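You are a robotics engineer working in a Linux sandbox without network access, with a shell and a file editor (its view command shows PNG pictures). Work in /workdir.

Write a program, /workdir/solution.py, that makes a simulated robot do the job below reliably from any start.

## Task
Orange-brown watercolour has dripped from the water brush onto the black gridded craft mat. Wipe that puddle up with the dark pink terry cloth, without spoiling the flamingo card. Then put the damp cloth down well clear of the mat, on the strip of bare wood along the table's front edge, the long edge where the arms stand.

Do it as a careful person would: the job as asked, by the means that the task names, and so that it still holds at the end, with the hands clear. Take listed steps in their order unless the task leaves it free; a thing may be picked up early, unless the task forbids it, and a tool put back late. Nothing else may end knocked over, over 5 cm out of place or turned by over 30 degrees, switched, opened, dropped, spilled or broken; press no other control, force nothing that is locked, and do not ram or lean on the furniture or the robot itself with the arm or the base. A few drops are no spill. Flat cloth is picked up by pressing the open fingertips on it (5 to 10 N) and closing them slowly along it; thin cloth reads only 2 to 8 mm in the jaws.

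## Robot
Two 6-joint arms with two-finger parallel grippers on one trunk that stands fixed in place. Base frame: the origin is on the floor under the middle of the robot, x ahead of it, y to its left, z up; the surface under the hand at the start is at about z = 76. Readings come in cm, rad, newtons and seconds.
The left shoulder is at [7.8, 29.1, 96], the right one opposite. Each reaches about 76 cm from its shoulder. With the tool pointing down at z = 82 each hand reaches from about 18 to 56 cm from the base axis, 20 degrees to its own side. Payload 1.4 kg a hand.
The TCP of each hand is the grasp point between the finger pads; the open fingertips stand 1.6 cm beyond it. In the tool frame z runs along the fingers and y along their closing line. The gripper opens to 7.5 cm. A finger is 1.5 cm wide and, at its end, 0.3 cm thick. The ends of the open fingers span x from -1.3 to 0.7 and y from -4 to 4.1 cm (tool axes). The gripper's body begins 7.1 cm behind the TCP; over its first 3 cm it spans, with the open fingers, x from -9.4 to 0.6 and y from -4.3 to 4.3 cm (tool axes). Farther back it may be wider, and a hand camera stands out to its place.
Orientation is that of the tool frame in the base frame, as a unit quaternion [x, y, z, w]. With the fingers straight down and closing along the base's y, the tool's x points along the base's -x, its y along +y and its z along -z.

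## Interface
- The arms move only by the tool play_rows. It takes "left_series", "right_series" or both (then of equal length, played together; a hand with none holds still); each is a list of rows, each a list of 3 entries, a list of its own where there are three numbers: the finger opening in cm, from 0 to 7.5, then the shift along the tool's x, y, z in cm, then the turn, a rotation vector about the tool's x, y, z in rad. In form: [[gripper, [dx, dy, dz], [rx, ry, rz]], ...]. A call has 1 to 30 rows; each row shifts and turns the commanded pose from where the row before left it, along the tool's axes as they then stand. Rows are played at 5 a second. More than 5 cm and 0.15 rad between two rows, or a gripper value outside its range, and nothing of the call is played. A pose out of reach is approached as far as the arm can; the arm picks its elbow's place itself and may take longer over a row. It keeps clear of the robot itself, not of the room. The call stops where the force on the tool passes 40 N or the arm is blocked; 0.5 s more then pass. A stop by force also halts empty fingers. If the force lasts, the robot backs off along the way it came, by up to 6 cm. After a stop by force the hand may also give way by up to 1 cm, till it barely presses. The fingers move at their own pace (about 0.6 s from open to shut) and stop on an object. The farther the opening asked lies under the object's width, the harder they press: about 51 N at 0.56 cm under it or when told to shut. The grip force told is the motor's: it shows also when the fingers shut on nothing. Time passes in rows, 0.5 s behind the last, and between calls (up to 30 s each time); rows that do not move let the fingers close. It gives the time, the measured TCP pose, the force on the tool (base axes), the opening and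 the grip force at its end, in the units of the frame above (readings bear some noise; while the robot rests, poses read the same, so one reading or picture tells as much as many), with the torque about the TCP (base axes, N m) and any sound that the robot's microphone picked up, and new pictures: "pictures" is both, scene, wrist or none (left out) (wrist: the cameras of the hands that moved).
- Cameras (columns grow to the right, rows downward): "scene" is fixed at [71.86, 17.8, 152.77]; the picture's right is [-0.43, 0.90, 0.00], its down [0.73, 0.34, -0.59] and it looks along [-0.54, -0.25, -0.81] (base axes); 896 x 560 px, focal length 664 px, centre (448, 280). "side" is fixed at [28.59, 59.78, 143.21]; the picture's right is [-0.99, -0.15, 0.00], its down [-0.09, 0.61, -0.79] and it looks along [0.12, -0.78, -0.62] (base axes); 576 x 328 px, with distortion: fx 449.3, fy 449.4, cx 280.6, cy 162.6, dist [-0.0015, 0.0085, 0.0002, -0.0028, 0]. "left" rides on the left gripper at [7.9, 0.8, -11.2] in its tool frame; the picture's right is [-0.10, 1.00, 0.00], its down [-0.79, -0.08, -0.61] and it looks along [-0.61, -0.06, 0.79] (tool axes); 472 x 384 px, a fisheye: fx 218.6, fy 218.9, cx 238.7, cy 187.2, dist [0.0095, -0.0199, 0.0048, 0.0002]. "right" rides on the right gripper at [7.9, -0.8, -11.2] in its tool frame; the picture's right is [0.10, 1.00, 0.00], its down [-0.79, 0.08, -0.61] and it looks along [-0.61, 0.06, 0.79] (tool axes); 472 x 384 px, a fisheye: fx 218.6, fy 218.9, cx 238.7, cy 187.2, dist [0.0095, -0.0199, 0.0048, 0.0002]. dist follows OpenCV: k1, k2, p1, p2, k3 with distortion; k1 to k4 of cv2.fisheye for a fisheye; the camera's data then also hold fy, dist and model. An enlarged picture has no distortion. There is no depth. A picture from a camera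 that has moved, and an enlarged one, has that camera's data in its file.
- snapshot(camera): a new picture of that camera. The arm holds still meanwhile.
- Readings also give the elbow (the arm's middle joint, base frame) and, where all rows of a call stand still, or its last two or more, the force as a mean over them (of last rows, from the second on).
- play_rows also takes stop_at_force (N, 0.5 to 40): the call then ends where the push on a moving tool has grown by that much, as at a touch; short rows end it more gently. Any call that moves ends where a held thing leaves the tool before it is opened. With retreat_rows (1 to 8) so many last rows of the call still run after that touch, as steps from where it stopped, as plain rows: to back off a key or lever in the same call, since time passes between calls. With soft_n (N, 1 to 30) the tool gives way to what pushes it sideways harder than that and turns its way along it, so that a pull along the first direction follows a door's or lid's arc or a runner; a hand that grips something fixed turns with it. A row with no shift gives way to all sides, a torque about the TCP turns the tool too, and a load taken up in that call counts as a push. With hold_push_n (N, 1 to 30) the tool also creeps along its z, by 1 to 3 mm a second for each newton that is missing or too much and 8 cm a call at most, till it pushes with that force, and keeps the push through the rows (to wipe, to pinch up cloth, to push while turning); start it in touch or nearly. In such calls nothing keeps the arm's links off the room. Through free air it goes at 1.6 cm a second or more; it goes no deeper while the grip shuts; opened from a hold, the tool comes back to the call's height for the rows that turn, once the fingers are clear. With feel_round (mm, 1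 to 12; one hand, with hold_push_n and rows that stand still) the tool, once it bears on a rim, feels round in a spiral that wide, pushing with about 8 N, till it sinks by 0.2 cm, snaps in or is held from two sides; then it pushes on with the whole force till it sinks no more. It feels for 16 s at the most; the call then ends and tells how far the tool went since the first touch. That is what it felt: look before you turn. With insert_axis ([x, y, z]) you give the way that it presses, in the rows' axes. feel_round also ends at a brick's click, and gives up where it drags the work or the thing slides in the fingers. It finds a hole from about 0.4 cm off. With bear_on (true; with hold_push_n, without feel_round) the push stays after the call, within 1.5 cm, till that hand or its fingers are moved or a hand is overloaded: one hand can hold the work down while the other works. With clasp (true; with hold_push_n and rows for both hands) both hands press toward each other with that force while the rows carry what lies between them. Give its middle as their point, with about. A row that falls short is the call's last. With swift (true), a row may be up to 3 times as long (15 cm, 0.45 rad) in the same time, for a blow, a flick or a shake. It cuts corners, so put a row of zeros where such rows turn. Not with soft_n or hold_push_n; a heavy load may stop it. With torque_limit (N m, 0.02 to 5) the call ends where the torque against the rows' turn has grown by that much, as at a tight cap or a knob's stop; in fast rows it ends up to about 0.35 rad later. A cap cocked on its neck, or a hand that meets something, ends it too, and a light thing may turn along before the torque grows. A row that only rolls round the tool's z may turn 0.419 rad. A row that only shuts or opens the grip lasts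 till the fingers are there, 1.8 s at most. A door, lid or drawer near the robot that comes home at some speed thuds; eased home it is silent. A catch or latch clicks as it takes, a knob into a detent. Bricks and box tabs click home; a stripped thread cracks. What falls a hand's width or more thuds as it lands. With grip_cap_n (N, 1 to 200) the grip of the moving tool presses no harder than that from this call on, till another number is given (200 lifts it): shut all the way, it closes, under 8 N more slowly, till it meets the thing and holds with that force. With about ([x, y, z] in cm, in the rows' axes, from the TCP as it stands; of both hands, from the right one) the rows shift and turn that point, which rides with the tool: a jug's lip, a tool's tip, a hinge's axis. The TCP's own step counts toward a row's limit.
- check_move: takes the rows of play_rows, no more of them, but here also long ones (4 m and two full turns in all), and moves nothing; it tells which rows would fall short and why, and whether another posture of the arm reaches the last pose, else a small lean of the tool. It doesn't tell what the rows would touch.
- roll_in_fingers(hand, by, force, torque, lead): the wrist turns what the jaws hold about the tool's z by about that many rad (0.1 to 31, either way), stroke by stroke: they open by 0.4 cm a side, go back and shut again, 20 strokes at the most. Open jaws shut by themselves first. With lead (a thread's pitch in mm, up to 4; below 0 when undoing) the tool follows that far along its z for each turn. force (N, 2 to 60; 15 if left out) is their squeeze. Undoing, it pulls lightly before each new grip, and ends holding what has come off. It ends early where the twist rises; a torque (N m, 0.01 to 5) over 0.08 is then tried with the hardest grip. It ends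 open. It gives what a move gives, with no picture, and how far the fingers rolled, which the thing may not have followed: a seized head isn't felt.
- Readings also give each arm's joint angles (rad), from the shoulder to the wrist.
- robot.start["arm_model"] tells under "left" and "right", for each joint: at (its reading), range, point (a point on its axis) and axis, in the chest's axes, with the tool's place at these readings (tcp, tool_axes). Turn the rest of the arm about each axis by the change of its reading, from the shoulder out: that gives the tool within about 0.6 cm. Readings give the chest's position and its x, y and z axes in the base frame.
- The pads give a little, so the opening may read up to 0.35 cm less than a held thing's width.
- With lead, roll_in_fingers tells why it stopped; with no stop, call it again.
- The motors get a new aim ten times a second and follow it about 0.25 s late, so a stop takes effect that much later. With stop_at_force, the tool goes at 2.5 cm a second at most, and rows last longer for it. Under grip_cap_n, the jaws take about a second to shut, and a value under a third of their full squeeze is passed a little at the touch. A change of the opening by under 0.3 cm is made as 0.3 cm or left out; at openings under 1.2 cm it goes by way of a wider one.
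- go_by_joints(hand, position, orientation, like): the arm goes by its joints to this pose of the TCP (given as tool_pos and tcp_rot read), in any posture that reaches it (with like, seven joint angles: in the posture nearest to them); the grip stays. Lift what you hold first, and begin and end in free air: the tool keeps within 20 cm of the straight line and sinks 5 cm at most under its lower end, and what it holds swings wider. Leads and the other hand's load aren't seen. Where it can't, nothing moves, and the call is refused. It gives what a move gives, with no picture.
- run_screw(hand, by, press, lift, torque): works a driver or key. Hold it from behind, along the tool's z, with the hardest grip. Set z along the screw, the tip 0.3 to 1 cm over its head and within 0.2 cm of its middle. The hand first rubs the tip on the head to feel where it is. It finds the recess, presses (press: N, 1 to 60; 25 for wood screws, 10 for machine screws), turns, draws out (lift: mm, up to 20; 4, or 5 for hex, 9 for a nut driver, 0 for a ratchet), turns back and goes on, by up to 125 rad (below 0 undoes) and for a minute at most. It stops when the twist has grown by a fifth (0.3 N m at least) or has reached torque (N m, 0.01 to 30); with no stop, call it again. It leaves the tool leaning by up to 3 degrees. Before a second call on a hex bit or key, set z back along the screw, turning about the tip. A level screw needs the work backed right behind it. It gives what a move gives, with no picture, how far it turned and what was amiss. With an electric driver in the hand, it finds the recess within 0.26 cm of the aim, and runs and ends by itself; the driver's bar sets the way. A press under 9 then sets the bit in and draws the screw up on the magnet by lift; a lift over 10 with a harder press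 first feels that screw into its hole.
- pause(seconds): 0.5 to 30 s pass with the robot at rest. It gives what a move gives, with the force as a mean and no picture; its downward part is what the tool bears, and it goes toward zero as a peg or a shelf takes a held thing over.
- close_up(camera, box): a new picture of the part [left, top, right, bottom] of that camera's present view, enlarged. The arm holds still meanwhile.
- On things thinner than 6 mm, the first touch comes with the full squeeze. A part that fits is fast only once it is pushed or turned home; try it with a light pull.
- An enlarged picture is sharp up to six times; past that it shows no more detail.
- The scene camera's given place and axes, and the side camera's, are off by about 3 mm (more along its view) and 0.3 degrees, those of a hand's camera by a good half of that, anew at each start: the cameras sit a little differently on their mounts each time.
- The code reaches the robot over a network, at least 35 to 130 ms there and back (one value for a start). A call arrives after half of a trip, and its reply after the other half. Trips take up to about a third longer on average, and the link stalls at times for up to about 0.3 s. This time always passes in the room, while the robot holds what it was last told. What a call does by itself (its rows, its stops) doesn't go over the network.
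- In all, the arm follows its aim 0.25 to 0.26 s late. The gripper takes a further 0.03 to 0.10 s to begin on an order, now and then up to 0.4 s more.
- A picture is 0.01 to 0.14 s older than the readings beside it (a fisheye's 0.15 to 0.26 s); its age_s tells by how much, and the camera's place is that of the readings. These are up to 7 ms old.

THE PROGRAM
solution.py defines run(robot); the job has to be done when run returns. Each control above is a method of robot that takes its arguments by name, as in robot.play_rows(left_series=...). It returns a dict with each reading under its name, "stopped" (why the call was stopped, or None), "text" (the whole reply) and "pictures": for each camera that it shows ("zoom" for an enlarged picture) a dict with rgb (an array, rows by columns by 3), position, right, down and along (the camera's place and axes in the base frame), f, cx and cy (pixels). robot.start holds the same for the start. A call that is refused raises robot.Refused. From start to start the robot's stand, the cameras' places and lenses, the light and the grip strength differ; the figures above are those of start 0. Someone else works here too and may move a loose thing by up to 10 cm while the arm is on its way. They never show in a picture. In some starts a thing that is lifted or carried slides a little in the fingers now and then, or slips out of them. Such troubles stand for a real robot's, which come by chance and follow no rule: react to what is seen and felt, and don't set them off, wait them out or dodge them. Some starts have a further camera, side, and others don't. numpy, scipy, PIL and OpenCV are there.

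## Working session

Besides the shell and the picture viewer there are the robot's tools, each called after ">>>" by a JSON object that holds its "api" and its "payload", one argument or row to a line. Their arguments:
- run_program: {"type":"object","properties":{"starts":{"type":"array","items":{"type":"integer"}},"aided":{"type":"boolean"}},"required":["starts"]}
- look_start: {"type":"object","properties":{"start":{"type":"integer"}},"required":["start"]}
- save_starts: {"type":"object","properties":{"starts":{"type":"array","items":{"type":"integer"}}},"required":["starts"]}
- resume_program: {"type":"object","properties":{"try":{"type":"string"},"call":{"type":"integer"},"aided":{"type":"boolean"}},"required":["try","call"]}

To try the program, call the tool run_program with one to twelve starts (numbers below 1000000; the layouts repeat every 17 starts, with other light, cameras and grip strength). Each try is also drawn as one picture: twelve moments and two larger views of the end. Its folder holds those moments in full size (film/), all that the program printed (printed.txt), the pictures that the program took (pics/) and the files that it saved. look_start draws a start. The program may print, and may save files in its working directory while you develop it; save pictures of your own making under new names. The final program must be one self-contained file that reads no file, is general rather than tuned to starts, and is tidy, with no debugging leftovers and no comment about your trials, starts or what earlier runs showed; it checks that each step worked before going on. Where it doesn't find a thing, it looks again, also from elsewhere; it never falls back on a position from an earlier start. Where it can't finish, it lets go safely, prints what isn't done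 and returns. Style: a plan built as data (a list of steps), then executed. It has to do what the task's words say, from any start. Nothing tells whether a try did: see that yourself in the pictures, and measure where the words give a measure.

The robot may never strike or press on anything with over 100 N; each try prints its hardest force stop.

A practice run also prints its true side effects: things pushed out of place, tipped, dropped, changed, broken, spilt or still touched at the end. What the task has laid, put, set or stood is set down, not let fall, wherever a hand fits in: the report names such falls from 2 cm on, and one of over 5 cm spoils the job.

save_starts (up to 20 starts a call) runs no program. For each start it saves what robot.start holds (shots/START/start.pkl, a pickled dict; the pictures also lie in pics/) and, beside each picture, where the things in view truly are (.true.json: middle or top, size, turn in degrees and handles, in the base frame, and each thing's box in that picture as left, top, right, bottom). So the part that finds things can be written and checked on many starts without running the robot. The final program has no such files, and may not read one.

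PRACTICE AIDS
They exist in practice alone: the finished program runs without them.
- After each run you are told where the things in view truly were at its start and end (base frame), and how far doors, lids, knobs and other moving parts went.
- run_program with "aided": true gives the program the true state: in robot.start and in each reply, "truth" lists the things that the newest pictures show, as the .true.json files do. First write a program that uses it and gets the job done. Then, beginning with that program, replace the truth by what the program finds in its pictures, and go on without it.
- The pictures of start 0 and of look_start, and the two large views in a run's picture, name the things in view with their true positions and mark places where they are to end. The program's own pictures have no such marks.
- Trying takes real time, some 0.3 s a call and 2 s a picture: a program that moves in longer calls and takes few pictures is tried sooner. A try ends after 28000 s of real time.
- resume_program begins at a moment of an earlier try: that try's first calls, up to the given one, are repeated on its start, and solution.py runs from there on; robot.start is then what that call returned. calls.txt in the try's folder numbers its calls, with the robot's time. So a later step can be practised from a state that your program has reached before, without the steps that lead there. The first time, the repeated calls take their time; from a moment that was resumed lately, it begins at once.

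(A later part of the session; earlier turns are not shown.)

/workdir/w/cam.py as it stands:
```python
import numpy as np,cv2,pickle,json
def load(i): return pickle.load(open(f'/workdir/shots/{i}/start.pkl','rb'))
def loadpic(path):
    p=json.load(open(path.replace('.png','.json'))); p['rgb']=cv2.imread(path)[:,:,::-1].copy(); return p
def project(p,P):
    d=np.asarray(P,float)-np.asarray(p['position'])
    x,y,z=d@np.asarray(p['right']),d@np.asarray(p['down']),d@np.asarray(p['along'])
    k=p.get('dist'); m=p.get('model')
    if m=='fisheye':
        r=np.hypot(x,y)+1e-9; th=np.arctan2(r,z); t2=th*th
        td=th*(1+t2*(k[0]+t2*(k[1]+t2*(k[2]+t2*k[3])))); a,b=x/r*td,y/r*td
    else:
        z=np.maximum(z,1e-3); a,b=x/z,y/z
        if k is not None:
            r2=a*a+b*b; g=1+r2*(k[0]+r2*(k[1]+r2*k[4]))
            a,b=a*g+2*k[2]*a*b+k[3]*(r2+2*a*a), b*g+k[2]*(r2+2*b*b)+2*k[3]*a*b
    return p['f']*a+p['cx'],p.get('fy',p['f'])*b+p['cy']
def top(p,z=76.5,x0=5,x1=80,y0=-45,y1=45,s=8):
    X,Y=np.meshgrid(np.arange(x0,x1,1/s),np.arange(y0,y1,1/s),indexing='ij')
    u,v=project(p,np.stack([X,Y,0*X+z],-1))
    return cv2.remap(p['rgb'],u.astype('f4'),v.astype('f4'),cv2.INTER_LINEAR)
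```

```bash
cd /workdir; cat w/dbg.py; cat w/sum.sh; cat w/cat.py; cat w/ba.py
```

```text
# ======== practice-only logging
import pickle
np.set_printoptions(precision=1, suppress=True, linewidth=200)
_run = run
_log = open('log.txt', 'w')
def _say(*a): print(*a, file=_log, flush=True)
def _wrap(name):
    f = globals()[name]
    def g(*a):
        r = f(*a); _say(name, r and [v.as_euler('ZYX', degrees=True) if isinstance(v, Rotation) else v for v in r]); return r
    globals()[name] = g
for _n in ('choose_pinch', 'choose_lane', 'choose_spot'): _wrap(_n)
_fp = Survey.find_pad; _last = {}; _pads = []; _keep = []
def _fp2(self, near):
    _last.update(s=self, near=near); return _fp(self, near)
Survey.find_pad = _fp2
_cs = choose_stroke
def choose_stroke(arm, pad, field, *a):
    out = _cs(arm, pad, field, *a); r = out[0]; near = _last['near']; job = _last['job']; things = job.things
    card = despeckle(ndimage.binary_propagation(job.printed & things, mask=things), 1.25)
    thin = patches_over(despeckle(things & ~despeckle(things, 2.0), 0.25), 3.0)
    room = '/'.join('%.1f' % clearance(m)[pad].min(initial=9.9) for m in (things & ~grow(card | thin, 1.5), thin, card))
    _say('stroke from', near, 'wanted', a[0], 'chosen', *out, 'room', room, 'pad area', area(pad), GRID[pad].min(0) if pad.any() else '', GRID[pad].max(0) if pad.any() else '')
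    im = cv2.resize(np.clip(_last['s'].rgb, 0, 255).astype('u1'), None, fx=2, fy=2)
    for m, c in ((pad, (0, 255, 0)), (things, (0, 0, 255))):
        cv2.drawContours(im, [2 * k for k in cv2.findContours(m.astype('u1'), cv2.RETR_LIST, cv2.CHAIN_APPROX_NONE)[0]], -1, c, 1)
    px = lambda p: tuple(int(v) for v in ((p - GRID[0, 0]) / CELL * 2)[::-1])
    cv2.arrowedLine(im, px(near), px(near + r), (255, 255, 0), 1)
    j, i = _last.setdefault('corner', px(near - [14, 10]))
    im = im[i:i + 288, j:j + 200].copy(); cv2.putText(im, room + ' %d' % out[1], (4, 280), 0, .55, (255, 255, 255), 1)
    _pads.append(im); ims = _pads + [im * 0] * (-len(_pads) % 8)
    cv2.imwrite('pads.jpg', np.vstack([np.hstack(ims[i:i + 8]) for i in range(0, len(ims), 8)])[:, :, ::-1])
    return out
_fs = Survey.find_stain
def _fs2(self, ground):
    w, g = _fs(self, ground)
    _say('stain max %.3f' % w.max(), [float(round(area(w > t), 1)) for t in (.01, .02, .03, .05, .1)], 'seen', area(g))
    return w, g
Survey.find_stain = _fs2
_nt = Job.note_things; _maps = []
def _nt2(self):
    _nt(self); _last['job'] = self; im = np.clip(self.latest.rgb, 0, 255).astype('u1').copy()
    for m, c in ((self.mat, (0, 255, 255)), (self.paint, (255, 255, 0)), (self.latest.cloth, (0, 255, 0)), (self.things, (0, 0, 255))):
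        cv2.drawContours(im, cv2.findContours(m.astype('u1'), cv2.RETR_LIST, cv2.CHAIN_APPROX_NONE)[0], -1, c, 1)
    cv2.putText(im, '%.0f' % self.rig.reading['t'], (4, 18), 0, .6, (255, 0, 0), 2)
    _maps.append(im); ims = _maps + [im * 0] * (-len(_maps) % 4)
    cv2.imwrite('maps.jpg', np.vstack([np.hstack(ims[i:i + 4]) for i in range(0, len(ims), 4)])[:, :, ::-1])
Job.note_things = _nt2
class _Spy:
    def __init__(s, robot): s._r = robot
    def __getattr__(s, n): return getattr(s._r, n)
    def play_rows(s, **k):
        h = 'right' if 'right_series' in k else 'left'
        r = s._r.play_rows(**k, **({'pictures': 'scene'} if 'truth' in s._r.start else {}))
        _keep.append({k_: v for k_, v in r.items() if k_ not in ('pictures', 'arm_model')}); pickle.dump(_keep, open('readings.pkl', 'wb'))
        extra = [l for l in r['text'].split('\n') if not l.startswith(('left', 'right', 'chest', 't:'))]
        _say(f"{r['t']:.1f} {h[0]} n={len(k[h+'_series'])} push={k.get('hold_push_n')} pos={r[h+'_tool_pos']} F={r[h+'_wrist_force']} op={r[h+'_opening']} gf={r[h+'_grasp_force']}", r['stopped'] or '', str(extra)[:200] if extra else '')
        for t in r.get('truth') or []:
            if t['name'] == 'terry cloth':
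                c = np.array(t['corners'] + t['own_corners']); _say('      cloth', t['centre'], 'lo', c.min(0), 'hi', c.max(0), t['lies_open']); break
        return r
def run(robot): _run(_Spy(robot))
for d in /workdir/runs/$1*; do echo "== ${d##*_} side=$(ls $d/pics | grep -c 000_side.png) $(grep choose_pinch $d/log.txt | cut -c13- | tr '\n' ' ')"; echo "  rooms $(grep -o 'room [-0-9./]*' $d/log.txt | cut -c6- | tr '\n' ' ')"; grep ^stain $d/log.txt | sed 's/^/  /'; grep "push=5" $d/log.txt | sed 's/^/  /'; done
import sys,glob,cv2,numpy as np
ims=[]
for f in sorted(glob.glob(f'/workdir/{sys.argv[1]}*/pads.jpg')):
    im=cv2.imread(f); cv2.putText(im,f.split('/')[-2][9:],(120,18),0,.6,(255,0,0),2); ims.append(im)
im=np.vstack(ims); 
if len(sys.argv)>2: im=cv2.resize(im,None,fx=float(sys.argv[2]),fy=float(sys.argv[2]),interpolation=cv2.INTER_AREA)
cv2.imwrite('/workdir/w/t.jpg',im)
# before/after of the work area, from the fixed camera that sees the flamingo card best
import sys,glob,cv2,numpy as np
from cam import *
ims=[]
for d in sorted(glob.glob(f'/workdir/runs/{sys.argv[1]}*')):
    n=int(d.split('start')[1]); m=n%17
    dx=5 if m in (2,5,8,11,13,14,15,16) else 0; dy=-5 if m in (1,4,7,10,12) else 0
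    best=None
    for cam in ('scene','side'):
        fs=sorted(glob.glob(f'{d}/pics/*_{cam}.png'))
        if len(fs)<3: continue
        pair=[top(loadpic(f),76.5,11+dx,61+dx,-12+dy,22+dy,7).copy() for f in (fs[1],fs[-1])]
        s=(pair[1].sum(-1)>0).mean()+0.03*(cam=='scene')
        if best is None or s>best[0]: best=(s,pair)
    cv2.putText(best[1][0],str(n),(4,60),0,.7,(0,0,255),2); ims.append(np.hstack(best[1]))
ims+=[ims[0]*0]*(-len(ims)%4)
cv2.imwrite('t.jpg',np.vstack([np.hstack(ims[i:i+4]) for i in range(0,len(ims),4)])[:,:,::-1],[1,92])
```

>>> {"api": "run_program", "payload": {
  "starts": [28,31,32,33,36,38,40,41]
}}

```text
start 28: the program ran to its end; ended at 69 s after 75 calls; force stops 0; side effects: none; picture: runs/010_start28/film.png
truly, at the start (base frame, cm): terry cloth middle [59.4, -1.8, 77.2], its own corners [[60.6, 7.7, 76.8], [57.9, -6.9, 76.8], [58.1, -15.2, 77.2], [55.5, 5.9, 78.1]], 52% lying open; table front strip top [27.5, 8.0, 76.0], turned -90.0 degrees; blank white card middle [46.7, -11.6, 76.5], its own corners [[42.5, -17.2, 76.5], [50.7, -17.3, 76.5], [50.9, -6.0, 76.5], [42.7, -5.9, 76.5]], 100% lying open; sponge middle [48.0, -27.5, 77.6]; water brush middle [46.4, 13.1, 77.2], turned 147.0 degrees; brush head middle [52.0, 17.2, 77.2], turned 151.0 degrees; pen cap middle [49.6, 25.0, 77.1], turned -103.0 degrees; ink mixing dish middle [60.5, -23.5, 77.3], turned -90.0 degrees; pen cap middle [50.6, 26.1, 77.1], turned 74.0 degrees; pen cap middle [48.6, 29.6, 77.1], turned -105.0 degrees; pen cap middle [51.0, 27.5, 77.1], turned -95.0 degrees; pen cap middle [50.3, 30.4, 77.1], turned 72.0 degrees; melon brush pen middle [54.9, 23.6, 77.0], turned -103.0 degrees; flamingo card middle [56.9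, 15.2, 76.5], its own corners [[50.7, 18.5, 76.5], [51.8, 10.3, 76.5], [63.0, 11.9, 76.5], [61.9, 20.0, 76.5]], 100% lying open; harbour brush pen middle [53.9, 28.0, 77.0], turned -105.0 degrees; rosehip brush pen middle [56.0, 24.7, 77.0], turned 74.0 degrees
truly, at the end (base frame, cm): terry cloth middle [25.5, 7.1, 78.1], its own corners [[22.9, 11.2, 76.3], [22.3, 5.9, 76.3], [22.0, -1.9, 76.5], [22.9, 8.9, 76.5]], 27% lying open; table front strip top [27.5, 8.0, 76.0], turned -90.0 degrees; sponge middle [48.0, -27.5, 77.6]; pen cap middle [48.6, 29.6, 77.1], turned -105.0 degrees; pen cap middle [49.6, 25.0, 77.1], turned -103.0 degrees; water brush middle [46.4, 13.1, 77.2], turned 147.0 degrees; pen cap middle [50.6, 26.1, 77.1], turned 74.0 degrees; pen cap middle [50.3, 30.4, 77.1], turned 72.0 degrees; pen cap middle [51.0, 27.5, 77.1], turned -95.0 degrees; blank white card middle [46.7, -11.6, 76.5], its own corners [[42.5, -17.2, 76.5], [50.7, -17.3, 76.5], [50.9, -6.0, 76.5], [42.7, -5.9, 76.5]], 100% lying open; brush head middle [52.0, 17.2, 77.2], turned 151.0 degrees; harbour brush pen middle [53.9, 28.0, 77.0], turned -105.0 degrees; blue card middle [48.5, 43.5, 76.0], its own corners [[42.6, 47.2, 76.0], [43.1, 39.0, 76.0], [54.4, 39.8, 76.0], [53.9, 48.0, 76.0]], 100% lying open; melon brush pen middle [54.9, 23.6, 77.0], turned -103.0 degrees; lagoon brush pen middle [55.6, 28.7, 77.0], turned 72.0 degrees
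Done.

start 31: the program ran to its end; ended at 72 s after 74 calls; force stops 0; side effects: none; picture: runs/010_start31/film.png
truly, at the start (base frame, cm): terry cloth middle [59.4, -1.8, 77.2], its own corners [[60.6, 7.7, 76.8], [57.9, -6.9, 76.8], [58.1, -15.2, 77.2], [55.5, 5.9, 78.1]], 52% lying open; table front strip top [27.5, 8.0, 76.0], turned -90.0 degrees; blank white card middle [46.7, -11.6, 76.5], its own corners [[42.5, -17.2, 76.5], [50.7, -17.3, 76.5], [50.9, -6.0, 76.5], [42.7, -5.9, 76.5]], 100% lying open; sponge middle [48.0, -27.5, 77.6]; water brush middle [46.4, 13.1, 77.2], turned 147.0 degrees; ink mixing dish middle [60.5, -23.5, 77.3], turned -90.0 degrees; brush head middle [52.0, 17.2, 77.2], turned 151.0 degrees; pen cap middle [49.6, 25.0, 77.1], turned -103.0 degrees; pen cap middle [50.6, 26.1, 77.1], turned 74.0 degrees; pen cap middle [48.6, 29.6, 77.1], turned -105.0 degrees; pen cap middle [51.0, 27.5, 77.1], turned -95.0 degrees; pen cap middle [50.3, 30.4, 77.1], turned 72.0 degrees; flamingo card middle [56.9, 15.2, 76.5], its own corners [[50.7, 18.5, 76.5], [51.8, 10.3, 76.5], [63.0, 11.9, 76.5], [61.9, 20.0, 76.5]], 100% lying open; melon brush pen middle [54.9, 23.6, 77.0], turned -103.0 degrees; harbour brush pen middle [53.9, 28.0, 77.0], turned -105.0 degrees; rosehip brush pen middle [56.0, 24.7, 77.0], turned 74.0 degrees
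truly, at the end (base frame, cm): terry cloth middle [26.3, 4.9, 78.6], its own corners [[24.5, 7.9, 76.3], [28.3, -1.6, 76.2], [33.7, 4.9, 76.4], [24.6, 4.4, 77.3]], 25% lying open; table front strip top [27.5, 8.0, 76.0], turned -90.0 degrees; sponge middle [48.0, -27.5, 77.6]; pen cap middle [48.6, 29.6, 77.1], turned -105.0 degrees; pen cap middle [49.6, 25.0, 77.1], turned -103.0 degrees; water brush middle [46.4, 13.1, 77.2], turned 147.0 degrees; pen cap middle [50.6, 26.1, 77.1], turned 74.0 degrees; pen cap middle [50.3, 30.4, 77.1], turned 72.0 degrees; pen cap middle [51.0, 27.5, 77.1], turned -95.0 degrees; blank white card middle [46.7, -11.6, 76.5], its own corners [[42.5, -17.2, 76.5], [50.7, -17.3, 76.5], [50.9, -6.0, 76.5], [42.7, -5.9, 76.5]], 100% lying open; brush head middle [52.0, 17.2, 77.2], turned 151.0 degrees; harbour brush pen middle [53.9, 28.0, 77.0], turned -105.0 degrees; blue card middle [48.5, 43.5, 76.0], its own corners [[42.6, 47.2, 76.0], [43.1, 39.0, 76.0], [54.4, 39.8, 76.0], [53.9, 48.0, 76.0]], 100% lying open; melon brush pen middle [54.9, 23.6, 77.0], turned -103.0 degrees; lagoon brush pen middle [55.6, 28.7, 77.0], turned 72.0 degrees; rosehip brush pen middle [56.0, 24.7, 77.0], turned 74.0 degrees
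Done.

start 32: the program ran to its end; ended at 77 s after 74 calls; force stops 0; side effects: none; picture: runs/010_start32/film.png
truly, at the start (base frame, cm): terry cloth middle [59.4, -1.8, 77.2], its own corners [[60.6, 7.7, 76.8], [57.9, -6.9, 76.8], [58.1, -15.2, 77.2], [55.5, 5.9, 78.1]], 52% lying open; table front strip top [27.5, 8.0, 76.0], turned -90.0 degrees; water brush middle [46.4, 13.1, 77.2], turned 147.0 degrees; blank white card middle [46.7, -11.6, 76.5], its own corners [[42.5, -17.2, 76.5], [50.7, -17.3, 76.5], [50.9, -6.0, 76.5], [42.7, -5.9, 76.5]], 100% lying open; brush head middle [52.0, 17.2, 77.2], turned 151.0 degrees; pen cap middle [49.6, 25.0, 77.1], turned -103.0 degrees; sponge middle [48.0, -27.5, 77.6]; pen cap middle [48.6, 29.6, 77.1], turned -105.0 degrees; pen cap middle [50.6, 26.1, 77.1], turned 74.0 degrees; pen cap middle [51.0, 27.5, 77.1], turned -95.0 degrees; pen cap middle [50.3, 30.4, 77.1], turned 72.0 degrees; melon brush pen middle [54.9, 23.6, 77.0], turned -103.0 degrees; harbour brush pen middle [53.9, 28.0, 77.0], turned -105.0 degrees; flamingo card middle [56.9, 15.2, 76.5], its own corners [[50.7, 18.5, 76.5], [51.8, 10.3, 76.5], [63.0, 11.9, 76.5], [61.9, 20.0, 76.5]], 100% lying open; rosehip brush pen middle [56.0, 24.7, 77.0], turned 74.0 degrees; foxglove brush pen middle [56.3, 26.0, 77.0], turned -95.0 degrees
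truly, at the end (base frame, cm): terry cloth middle [26.8, 8.9, 77.9], its own corners [[25.0, 15.6, 76.3], [25.0, 6.0, 76.3], [23.5, 1.6, 76.5], [21.2, 12.0, 78.7]], 30% lying open; table front strip top [27.5, 8.0, 76.0], turned -90.0 degrees; sponge middle [48.0, -27.5, 77.6]; pen cap middle [48.6, 29.6, 77.1], turned -105.0 degrees; pen cap middle [49.6, 25.0, 77.1], turned -103.0 degrees; water brush middle [46.4, 13.1, 77.2], turned 148.0 degrees; pen cap middle [50.6, 26.1, 77.1], turned 74.0 degrees; pen cap middle [50.3, 30.4, 77.1], turned 72.0 degrees; blank white card middle [46.7, -11.6, 76.5], its own corners [[42.5, -17.2, 76.5], [50.7, -17.3, 76.5], [50.9, -6.0, 76.5], [42.7, -5.9, 76.5]], 100% lying open; pen cap middle [51.0, 27.5, 77.1], turned -95.0 degrees; brush head middle [52.0, 17.2, 77.2], turned 152.0 degrees; harbour brush pen middle [53.9, 28.0, 77.0], turned -105.0 degrees; blue card middle [48.5, 43.5, 76.0], its own corners [[42.6, 47.2, 76.0], [43.1, 39.0, 76.0], [54.4, 39.8, 76.0], [53.9, 48.0, 76.0]], 100% lying open; melon brush pen middle [54.9, 23.6, 77.0], turned -103.0 degrees; lagoon brush pen middle [55.6, 28.7, 77.0], turned 72.0 degrees; rosehip brush pen middle [56.0, 24.7, 77.0], turned 74.0 degrees
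Done.

start 33: the program ran to its end; ended at 73 s after 77 calls; force stops 0; side effects: none; picture: runs/010_start33/film.png
truly, at the start (base frame, cm): terry cloth middle [59.4, -1.8, 77.2], its own corners [[60.6, 7.7, 76.8], [57.9, -6.9, 76.8], [58.1, -15.2, 77.2], [55.5, 5.9, 78.1]], 52% lying open; table front strip top [27.5, 8.0, 76.0], turned -90.0 degrees; blank white card middle [46.7, -11.6, 76.5], its own corners [[42.5, -17.2, 76.5], [50.7, -17.3, 76.5], [50.9, -6.0, 76.5], [42.7, -5.9, 76.5]], 100% lying open; sponge middle [48.0, -27.5, 77.6]; water brush middle [46.4, 13.1, 77.2], turned 147.0 degrees; pen cap middle [49.6, 25.0, 77.1], turned -103.0 degrees; brush head middle [52.0, 17.2, 77.2], turned 151.0 degrees; pen cap middle [48.6, 29.6, 77.1], turned -105.0 degrees; pen cap middle [50.6, 26.1, 77.1], turned 74.0 degrees; pen cap middle [51.0, 27.5, 77.1], turned -95.0 degrees; pen cap middle [50.3, 30.4, 77.1], turned 72.0 degrees; melon brush pen middle [54.9, 23.6, 77.0], turned -103.0 degrees; ink mixing dish middle [60.5, -23.5, 77.3], turned -90.0 degrees; harbour brush pen middle [53.9, 28.0, 77.0], turned -105.0 degrees; flamingo card middle [56.9, 15.2, 76.5], its own corners [[50.7, 18.5, 76.5], [51.8, 10.3, 76.5], [63.0, 11.9, 76.5], [61.9, 20.0, 76.5]], 100% lying open; rosehip brush pen middle [56.0, 24.7, 77.0], turned 74.0 degrees
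truly, at the end (base frame, cm): terry cloth middle [26.8, 6.5, 78.5], its own corners [[24.7, 10.8, 76.3], [24.6, -1.9, 76.3], [34.4, 4.2, 77.5], [24.5, 5.8, 77.6]], 25% lying open; table front strip top [27.5, 8.0, 76.0], turned -90.0 degrees; sponge middle [48.0, -27.5, 77.6]; pen cap middle [48.6, 29.6, 77.1], turned -105.0 degrees; pen cap middle [49.6, 25.0, 77.1], turned -103.0 degrees; water brush middle [46.4, 13.1, 77.2], turned 147.0 degrees; pen cap middle [50.6, 26.1, 77.1], turned 74.0 degrees; pen cap middle [50.3, 30.4, 77.1], turned 72.0 degrees; pen cap middle [51.0, 27.5, 77.1], turned -95.0 degrees; blank white card middle [46.7, -11.6, 76.5], its own corners [[42.5, -17.2, 76.5], [50.7, -17.3, 76.5], [50.9, -6.0, 76.5], [42.7, -5.9, 76.5]], 100% lying open; brush head middle [52.0, 17.2, 77.2], turned 151.0 degrees; harbour brush pen middle [53.9, 28.0, 77.0], turned -105.0 degrees; blue card middle [48.5, 43.5, 76.0], its own corners [[42.6, 47.2, 76.0], [43.1, 39.0, 76.0], [54.4, 39.8, 76.0], [53.9, 48.0, 76.0]], 100% lying open; melon brush pen middle [54.9, 23.6, 77.0], turned -103.0 degrees; lagoon brush pen middle [55.6, 28.7, 77.0], turned 72.0 degrees; rosehip brush pen middle [56.0, 24.7, 77.0], turned 74.0 degrees
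truly, parts that move: heat tool switch slides from 0 (shut) to 8 (open) mm: 0 at the start, 0 to 0 on the way, 0 at the end
Done.

start 36: the program ran to its end; ended at 74 s after 74 calls; force stops 0; side effects: none; picture: runs/010_start36/film.png
truly, at the start (base frame, cm): terry cloth middle [59.4, -1.8, 77.2], its own corners [[60.6, 7.7, 76.8], [57.9, -6.9, 76.8], [58.1, -15.2, 77.2], [55.5, 5.9, 78.1]], 52% lying open; table front strip top [27.5, 8.0, 76.0], turned -90.0 degrees; water brush middle [46.4, 13.1, 77.2], turned 147.0 degrees; brush head middle [52.0, 17.2, 77.2], turned 151.0 degrees; pen cap middle [49.6, 25.0, 77.1], turned -103.0 degrees; pen cap middle [50.6, 26.1, 77.1], turned 74.0 degrees; pen cap middle [48.6, 29.6, 77.1], turned -105.0 degrees; pen cap middle [51.0, 27.5, 77.1], turned -95.0 degrees; pen cap middle [50.3, 30.4, 77.1], turned 72.0 degrees; melon brush pen middle [54.9, 23.6, 77.0], turned -103.0 degrees; harbour brush pen middle [53.9, 28.0, 77.0], turned -105.0 degrees; flamingo card middle [56.9, 15.2, 76.5], its own corners [[50.7, 18.5, 76.5], [51.8, 10.3, 76.5], [63.0, 11.9, 76.5], [61.9, 20.0, 76.5]], 100% lying open; rosehip brush pen middle [56.0, 24.7, 77.0], turned 74.0 degrees; foxglove brush pen middle [56.3, 26.0, 77.0], turned -95.0 degrees; lagoon brush pen middle [55.6, 28.7, 77.0], turned 72.0 degrees; glass craft mat middle [60.0, 7.9, 76.2], turned -90.0 degrees
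truly, at the end (base frame, cm): terry cloth middle [27.1, 8.5, 78.1], its own corners [[20.9, 13.9, 76.6], [24.3, 5.3, 76.3], [24.5, 0.5, 76.4], [24.8, 9.8, 77.0]], 26% lying open; table front strip top [27.5, 8.0, 76.0], turned -90.0 degrees; sponge middle [48.0, -27.5, 77.6]; pen cap middle [48.6, 29.6, 77.1], turned -105.0 degrees; pen cap middle [49.6, 25.0, 77.1], turned -103.0 degrees; water brush middle [46.4, 13.1, 77.2], turned 147.0 degrees; blank white card middle [46.7, -11.6, 76.5], its own corners [[42.5, -17.2, 76.5], [50.7, -17.3, 76.5], [50.9, -6.0, 76.5], [42.7, -5.9, 76.5]], 100% lying open; pen cap middle [50.6, 26.1, 77.1], turned 74.0 degrees; pen cap middle [50.3, 30.4, 77.1], turned 72.0 degrees; pen cap middle [51.0, 27.5, 77.1], turned -95.0 degrees; brush head middle [52.0, 17.2, 77.2], turned 151.0 degrees; harbour brush pen middle [53.9, 28.0, 77.0], turned -105.0 degrees; blue card middle [48.5, 43.5, 76.0], its own corners [[42.6, 47.2, 76.0], [43.1, 39.0, 76.0], [54.4, 39.8, 76.0], [53.9, 48.0, 76.0]], 100% lying open; melon brush pen middle [54.9, 23.6, 77.0], turned -103.0 degrees
Done.

start 38: the program ran to its end; ended at 81 s after 74 calls; force stops 0; side effects: none; picture: runs/010_start38/film.png
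truly, at the start (base frame, cm): terry cloth middle [54.4, -6.8, 77.2], its own corners [[55.6, 2.7, 76.8], [52.9, -11.9, 76.8], [53.1, -20.2, 77.2], [50.4, 0.9, 78.1]], 52% lying open; table front strip top [22.5, 3.0, 76.0], turned -90.0 degrees; blank white card middle [41.7, -16.6, 76.5], its own corners [[37.5, -22.2, 76.5], [45.7, -22.3, 76.5], [45.9, -11.0, 76.5], [37.7, -10.9, 76.5]], 100% lying open; sponge middle [43.0, -32.5, 77.6]; water brush middle [41.4, 8.1, 77.2], turned 147.0 degrees; ink mixing dish middle [55.5, -28.5, 77.3], turned -90.0 degrees; brush head middle [47.0, 12.2, 77.2], turned 151.0 degrees; pen cap middle [43.6, 24.6, 77.1], turned -105.0 degrees; melon brush pen middle [49.9, 18.6, 77.0], turned -103.0 degrees; flamingo card middle [51.9, 10.2, 76.5], its own corners [[45.7, 13.5, 76.5], [46.8, 5.4, 76.5], [58.0, 6.9, 76.5], [56.9, 15.0, 76.5]], 100% lying open; harbour brush pen middle [48.9, 23.0, 77.0], turned -105.0 degrees; rosehip brush pen middle [50.9, 19.7, 77.0], turned 74.0 degrees; foxglove brush pen middle [51.3, 21.0, 77.0], turned -95.0 degrees; lagoon brush pen middle [50.6, 23.8, 77.0], turned 72.0 degrees; glass craft mat middle [55.0, 2.9, 76.2], turned -90.0 degrees; blue card middle [43.5, 38.5, 76.0], its own corners [[37.6, 42.2, 76.0], [38.1, 34.0, 76.0], [49.4, 34.8, 76.0], [48.9, 43.0, 76.0]], 100% lying open
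truly, at the end (base frame, cm): terry cloth middle [24.0, 4.1, 78.1], its own corners [[20.8, 9.2, 76.3], [24.7, 2.6, 76.3], [19.7, 0.0, 76.3], [20.2, 10.6, 80.2]], 26% lying open; table front strip top [22.5, 3.0, 76.0], turned -90.0 degrees; pen cap middle [43.6, 24.6, 77.1], turned -105.0 degrees; sponge middle [43.0, -32.5, 77.6]; pen cap middle [44.6, 20.0, 77.1], turned -103.0 degrees; blank white card middle [41.7, -16.6, 76.5], its own corners [[37.5, -22.2, 76.5], [45.7, -22.3, 76.5], [45.9, -11.0, 76.5], [37.7, -10.9, 76.5]], 100% lying open; blue card middle [43.5, 38.5, 76.0], its own corners [[37.6, 42.2, 76.0], [38.1, 34.0, 76.0], [49.4, 34.8, 76.0], [48.9, 43.0, 76.0]], 100% lying open; water brush middle [41.4, 8.1, 77.2], turned 147.0 degrees; harbour brush pen middle [48.9, 23.0, 77.0], turned -105.0 degrees; brush head middle [47.0, 12.2, 77.2], turned 151.0 degrees; lagoon brush pen middle [50.6, 23.8, 77.0], turned 72.0 degrees; melon brush pen middle [49.9, 18.6, 77.0], turned -103.0 degrees; rosehip brush pen middle [50.9, 19.7, 77.0], turned 74.0 degrees; foxglove brush pen middle [51.3, 21.0, 77.0], turned -95.0 degrees; gift box lid middle [43.5, 53.0, 78.8], turned -94.0 degrees; ink mixing dish middle [55.5, -28.5, 77.3], turned -90.0 degrees
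truly, parts that move: heat tool switch slides from 0 (shut) to 8 (open) mm: 0 at the start, 0 to 0 on the way, 0 at the end
Done.

start 40: the program ran to its end; ended at 136 s after 145 calls; force stops 0; side effects: none; picture: runs/010_start40/film.png
truly, at the start (base frame, cm): terry cloth middle [54.4, -1.8, 77.2], its own corners [[55.6, 7.7, 76.8], [52.9, -6.9, 76.8], [53.1, -15.2, 77.2], [50.5, 5.9, 78.1]], 52% lying open; table front strip top [22.5, 8.0, 76.0], turned -90.0 degrees; water brush middle [41.4, 13.1, 77.2], turned 147.0 degrees; brush head middle [47.0, 17.2, 77.2], turned 151.0 degrees; pen cap middle [44.6, 25.0, 77.1], turned -103.0 degrees; pen cap middle [45.6, 26.1, 77.1], turned 74.0 degrees; blank white card middle [41.7, -11.6, 76.5], its own corners [[37.5, -17.2, 76.5], [45.7, -17.3, 76.5], [45.9, -6.0, 76.5], [37.7, -5.9, 76.5]], 100% lying open; pen cap middle [43.6, 29.6, 77.1], turned -105.0 degrees; pen cap middle [46.0, 27.5, 77.1], turned -95.0 degrees; flamingo card middle [51.9, 15.2, 76.5], its own corners [[45.7, 18.5, 76.5], [46.8, 10.4, 76.5], [58.0, 11.9, 76.5], [56.9, 20.0, 76.5]], 100% lying open; melon brush pen middle [49.9, 23.6, 77.0], turned -103.0 degrees; pen cap middle [45.3, 30.4, 77.1], turned 72.0 degrees; rosehip brush pen middle [51.0, 24.7, 77.0], turned 74.0 degrees; harbour brush pen middle [48.9, 28.0, 77.0], turned -105.0 degrees; foxglove brush pen middle [51.3, 26.0, 77.0], turned -95.0 degrees; glass craft mat middle [55.0, 7.9, 76.2], turned -90.0 degrees
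truly, at the end (base frame, cm): terry cloth middle [24.6, 9.3, 78.0], its own corners [[17.6, 14.3, 76.4], [29.1, 14.1, 76.3], [27.3, 4.7, 76.3], [17.4, 6.0, 76.3]], 36% lying open; table front strip top [22.5, 8.0, 76.0], turned -90.0 degrees; sponge middle [43.0, -27.5, 77.6]; pen cap middle [43.6, 29.6, 77.1], turned -105.0 degrees; pen cap middle [44.6, 25.0, 77.1], turned -103.0 degrees; pen cap middle [45.6, 26.1, 77.1], turned 74.0 degrees; water brush middle [41.4, 13.1, 77.2], turned 150.0 degrees; pen cap middle [45.3, 30.4, 77.1], turned 72.0 degrees; pen cap middle [46.0, 27.5, 77.1], turned -95.0 degrees; blank white card middle [41.5, -11.5, 76.5], its own corners [[37.7, -17.4, 76.5], [45.9, -16.9, 76.5], [45.3, -5.6, 76.5], [37.1, -6.1, 76.5]], 100% lying open; brush head middle [47.0, 17.2, 77.2], turned 154.0 degrees; harbour brush pen middle [48.9, 28.0, 77.0], turned -105.0 degrees; melon brush pen middle [49.9, 23.6, 77.0], turned -103.0 degrees; lagoon brush pen middle [50.6, 28.8, 77.0], turned 72.0 degrees; rosehip brush pen middle [51.0, 24.7, 77.0], turned 74.0 degrees; foxglove brush pen middle [51.3, 26.0, 77.0], turned -95.0 degrees
Done.

start 41: the program ran to its end; ended at 85 s after 74 calls; force stops 0; side effects: none; picture: runs/010_start41/film.png
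truly, at the start (base frame, cm): terry cloth middle [54.4, -6.8, 77.2], its own corners [[55.6, 2.7, 76.8], [52.9, -11.9, 76.8], [53.1, -20.2, 77.2], [50.4, 0.9, 78.1]], 52% lying open; table front strip top [22.5, 3.0, 76.0], turned -90.0 degrees; water brush middle [41.4, 8.1, 77.2], turned 147.0 degrees; brush head middle [47.0, 12.2, 77.2], turned 151.0 degrees; pen cap middle [44.6, 20.0, 77.1], turned -103.0 degrees; pen cap middle [45.6, 21.1, 77.1], turned 74.0 degrees; pen cap middle [43.6, 24.6, 77.1], turned -105.0 degrees; pen cap middle [46.0, 22.5, 77.1], turned -95.0 degrees; flamingo card middle [51.9, 10.2, 76.5], its own corners [[45.7, 13.5, 76.5], [46.8, 5.4, 76.5], [58.0, 6.9, 76.5], [56.9, 15.0, 76.5]], 100% lying open; melon brush pen middle [49.9, 18.6, 77.0], turned -103.0 degrees; pen cap middle [45.3, 25.4, 77.1], turned 72.0 degrees; blank white card middle [41.7, -16.6, 76.5], its own corners [[37.5, -22.2, 76.5], [45.7, -22.3, 76.5], [45.9, -11.0, 76.5], [37.7, -10.9, 76.5]], 100% lying open; harbour brush pen middle [48.9, 23.0, 77.0], turned -105.0 degrees; rosehip brush pen middle [50.9, 19.7, 77.0], turned 74.0 degrees; foxglove brush pen middle [51.3, 21.0, 77.0], turned -95.0 degrees; lagoon brush pen middle [50.6, 23.8, 77.0], turned 72.0 degrees
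truly, at the end (base frame, cm): terry cloth middle [24.9, 3.0, 77.6], its own corners [[24.2, 10.8, 76.3], [25.4, -3.0, 76.4], [26.1, -9.3, 76.5], [19.7, 9.2, 78.4]], 36% lying open; table front strip top [22.5, 3.0, 76.0], turned -90.0 degrees; sponge middle [43.0, -32.5, 77.6]; pen cap middle [43.6, 24.6, 77.1], turned -105.0 degrees; blank white card middle [41.7, -16.6, 76.5], its own corners [[37.5, -22.2, 76.5], [45.7, -22.3, 76.5], [45.9, -11.0, 76.5], [37.7, -10.9, 76.5]], 100% lying open; pen cap middle [44.6, 20.0, 77.1], turned -103.0 degrees; pen cap middle [45.6, 21.1, 77.1], turned 74.0 degrees; pen cap middle [46.0, 22.5, 77.1], turned -95.0 degrees; blue card middle [43.5, 38.5, 76.0], its own corners [[37.6, 42.2, 76.0], [38.1, 34.0, 76.0], [49.4, 34.8, 76.0], [48.9, 43.0, 76.0]], 100% lying open; water brush middle [41.4, 8.1, 77.2], turned 147.0 degrees; harbour brush pen middle [48.9, 23.0, 77.0], turned -105.0 degrees; brush head middle [47.0, 12.2, 77.2], turned 151.0 degrees; lagoon brush pen middle [50.6, 23.8, 77.0], turned 72.0 degrees; melon brush pen middle [49.9, 18.6, 77.0], turned -103.0 degrees; rosehip brush pen middle [50.9, 19.7, 77.0], turned 74.0 degrees; foxglove brush pen middle [51.3, 21.0, 77.0], turned -95.0 degrees
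truly, parts that move: heat tool switch slides from 0 (shut) to 8 (open) mm: 0 at the start, 0 to 0 on the way, 0 at the end
Done.
```

```bash
cd /workdir/w; bash sum.sh 010; python3 ba.py 010; cp t.jpg t1.jpg; python3 cat.py runs/010_start3 0.8; cp t.jpg t2.jpg; python3 cat.py runs/010_start4 0.8
```

```text
== start28 side=1  ['right', array([59.5, -2. ]), 60, 36, np.float64(12.43119847735128)] 
  rooms 4.6/1.8/5.0 2.2/0.5/5.0 -0.3/2.9/4.2 1.4/4.0/4.6 0.5/1.6/3.0 1.0/3.6/4.3 0.8/2.8/1.5 1.5/3.8/3.7 
  stain max 0.014 [0.9, 0.0, 0.0, 0.0, 0.0] seen 186.8125
  15.6 r n=27 push=5 pos=[60.84, -0.38, 78.47] F=[3.5, 1.5, 7.4] op=0.84 gf=36.7  
== start31 side=1  ['right', array([60. , -1.5]), 50, 36, np.float64(15.0)] 
  rooms -0.7/2.8/5.8 1.5/1.5/5.2 0.8/3.2/1.9 1.2/2.1/5.2 0.8/1.1/2.1 0.8/2.4/5.8 0.8/1.6/2.8 1.0/2.4/4.0 
  stain max 0.006 [0.0, 0.0, 0.0, 0.0, 0.0] seen 192.6875
  16.4 r n=27 push=5 pos=[61.2, -0.61, 79.18] F=[2.8, 1.8, 7.7] op=0.8 gf=45.5  
== start32 side=1  ['right', array([59., -2.]), 65, 36, np.float64(9.232195349607117)] 
  rooms 2.2/3.9/4.8 1.8/4.3/4.3 2.0/3.4/4.0 2.2/2.8/4.0 1.5/3.5/4.2 1.8/3.0/4.3 1.8/3.3/4.2 4.0/1.4/1.8 
  stain max 0.006 [0.0, 0.0, 0.0, 0.0, 0.0] seen 186.75
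  22.7 r n=27 push=5 pos=[59.82, -0.54, 78.6] F=[1.1, 0.4, 7.7] op=0.82 gf=24.6  
== start33 side=1  ['right', array([60., -2.]), 55, 36, np.float64(13.840982576439814)] 
  rooms -0.5/2.2/3.7 1.8/1.6/3.3 1.2/1.8/2.2 2.0/1.9/3.8 0.8/2.3/3.0 2.1/2.3/4.0 0.5/2.4/3.2 2.2/2.3/3.8 
  stain max 0.009 [0.0, 0.0, 0.0, 0.0, 0.0] seen 133.25
  stain max 0.014 [1.2, 0.0, 0.0, 0.0, 0.0] seen 187.5
  16.4 r n=27 push=5 pos=[61.17, -0.82, 78.58] F=[1.2, 0.5, 8.1] op=0.86 gf=29.1  
== start36 side=1  ['right', array([59.5, -2. ]), 60, 36, np.float64(11.972237484149638)] 
  rooms 5.0/2.2/3.5 2.7/2.1/3.5 1.0/4.9/4.8 1.3/2.8/4.8 0.2/4.3/4.8 0.5/3.8/5.5 0.2/4.1/3.7 2.0/4.9/3.8 
  stain max 0.010 [0.0, 0.0, 0.0, 0.0, 0.0] seen 187.0625
  16.7 r n=27 push=5 pos=[60.53, -0.85, 78.85] F=[3.3, 2.1, 7.7] op=0.85 gf=32.3  
== start38 side=1  ['right', array([54., -7.]), 85, 24, np.float64(-0.20614245394727249)] 
  rooms 2.0/1.8/2.7 0.8/1.5/2.5 1.0/3.8/2.9 0.8/2.0/3.0 0.8/4.2/4.0 1.5/1.3/2.4 0.8/4.4/4.0 1.5/1.2/2.3 
  stain max 0.012 [0.4, 0.0, 0.0, 0.0, 0.0] seen 191.625
  22.4 r n=27 push=5 pos=[54.76, -6.17, 78.38] F=[-3.0, -0.9, 8.8] op=0.79 gf=18.1  
== start40 side=1  ['right', array([54.5, -2.5]), 85, 32, np.float64(0.035727401318887075)]  ['right', array([29.,  7.]), -25, 12, np.float64(4.603807456067244)] 
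  rooms 0.2/4.7/4.0 0.2/3.1/3.2 1.1/6.3/2.2 0.8/2.5/3.0 0.5/6.7/2.8 1.0/2.3/2.5 0.8/6.3/2.2 0.8/2.4/2.5 6.6/0.5/3.6 3.5/0.8/3.6 1.0/0.2/3.2 1.5/0.3/3.5 1.0/0.2/3.2 2.2/-0.2/2.9 1.8/-0.3/2.2 2.5/-0.3/2.6 
  stain max 0.097 [14.8, 10.7, 8.4, 5.6, 0.0] seen 188.8125
  stain max 0.011 [0.4, 0.0, 0.0, 0.0, 0.0] seen 187.4375
  20.1 r n=27 push=5 pos=[55.43, -1.41, 78.03] F=[-3.0, -0.6, 8.1] op=0.46 gf=16.5  
  116.3 r n=27 push=5 pos=[29.27, 7.31, 77.75] F=[-1.8, -3.7, 8.8] op=0.84 gf=36.2  
== start41 side=1  ['right', array([54., -7.]), 80, 20, np.float64(1.6707535100085593)] 
  rooms 2.1/7.2/4.5 1.8/5.5/3.5 2.7/2.7/3.3 1.2/3.8/4.6 1.9/3.5/4.9 1.0/3.8/4.7 2.7/3.0/4.1 0.8/3.8/4.9 
  stain max 0.010 [0.1, 0.0, 0.0, 0.0, 0.0] seen 196.0
  31.5 r n=27 push=5 pos=[54.65, -6.1, 78.79] F=[2.3, 1.4, 8.4] op=0.85 gf=39.4  
```

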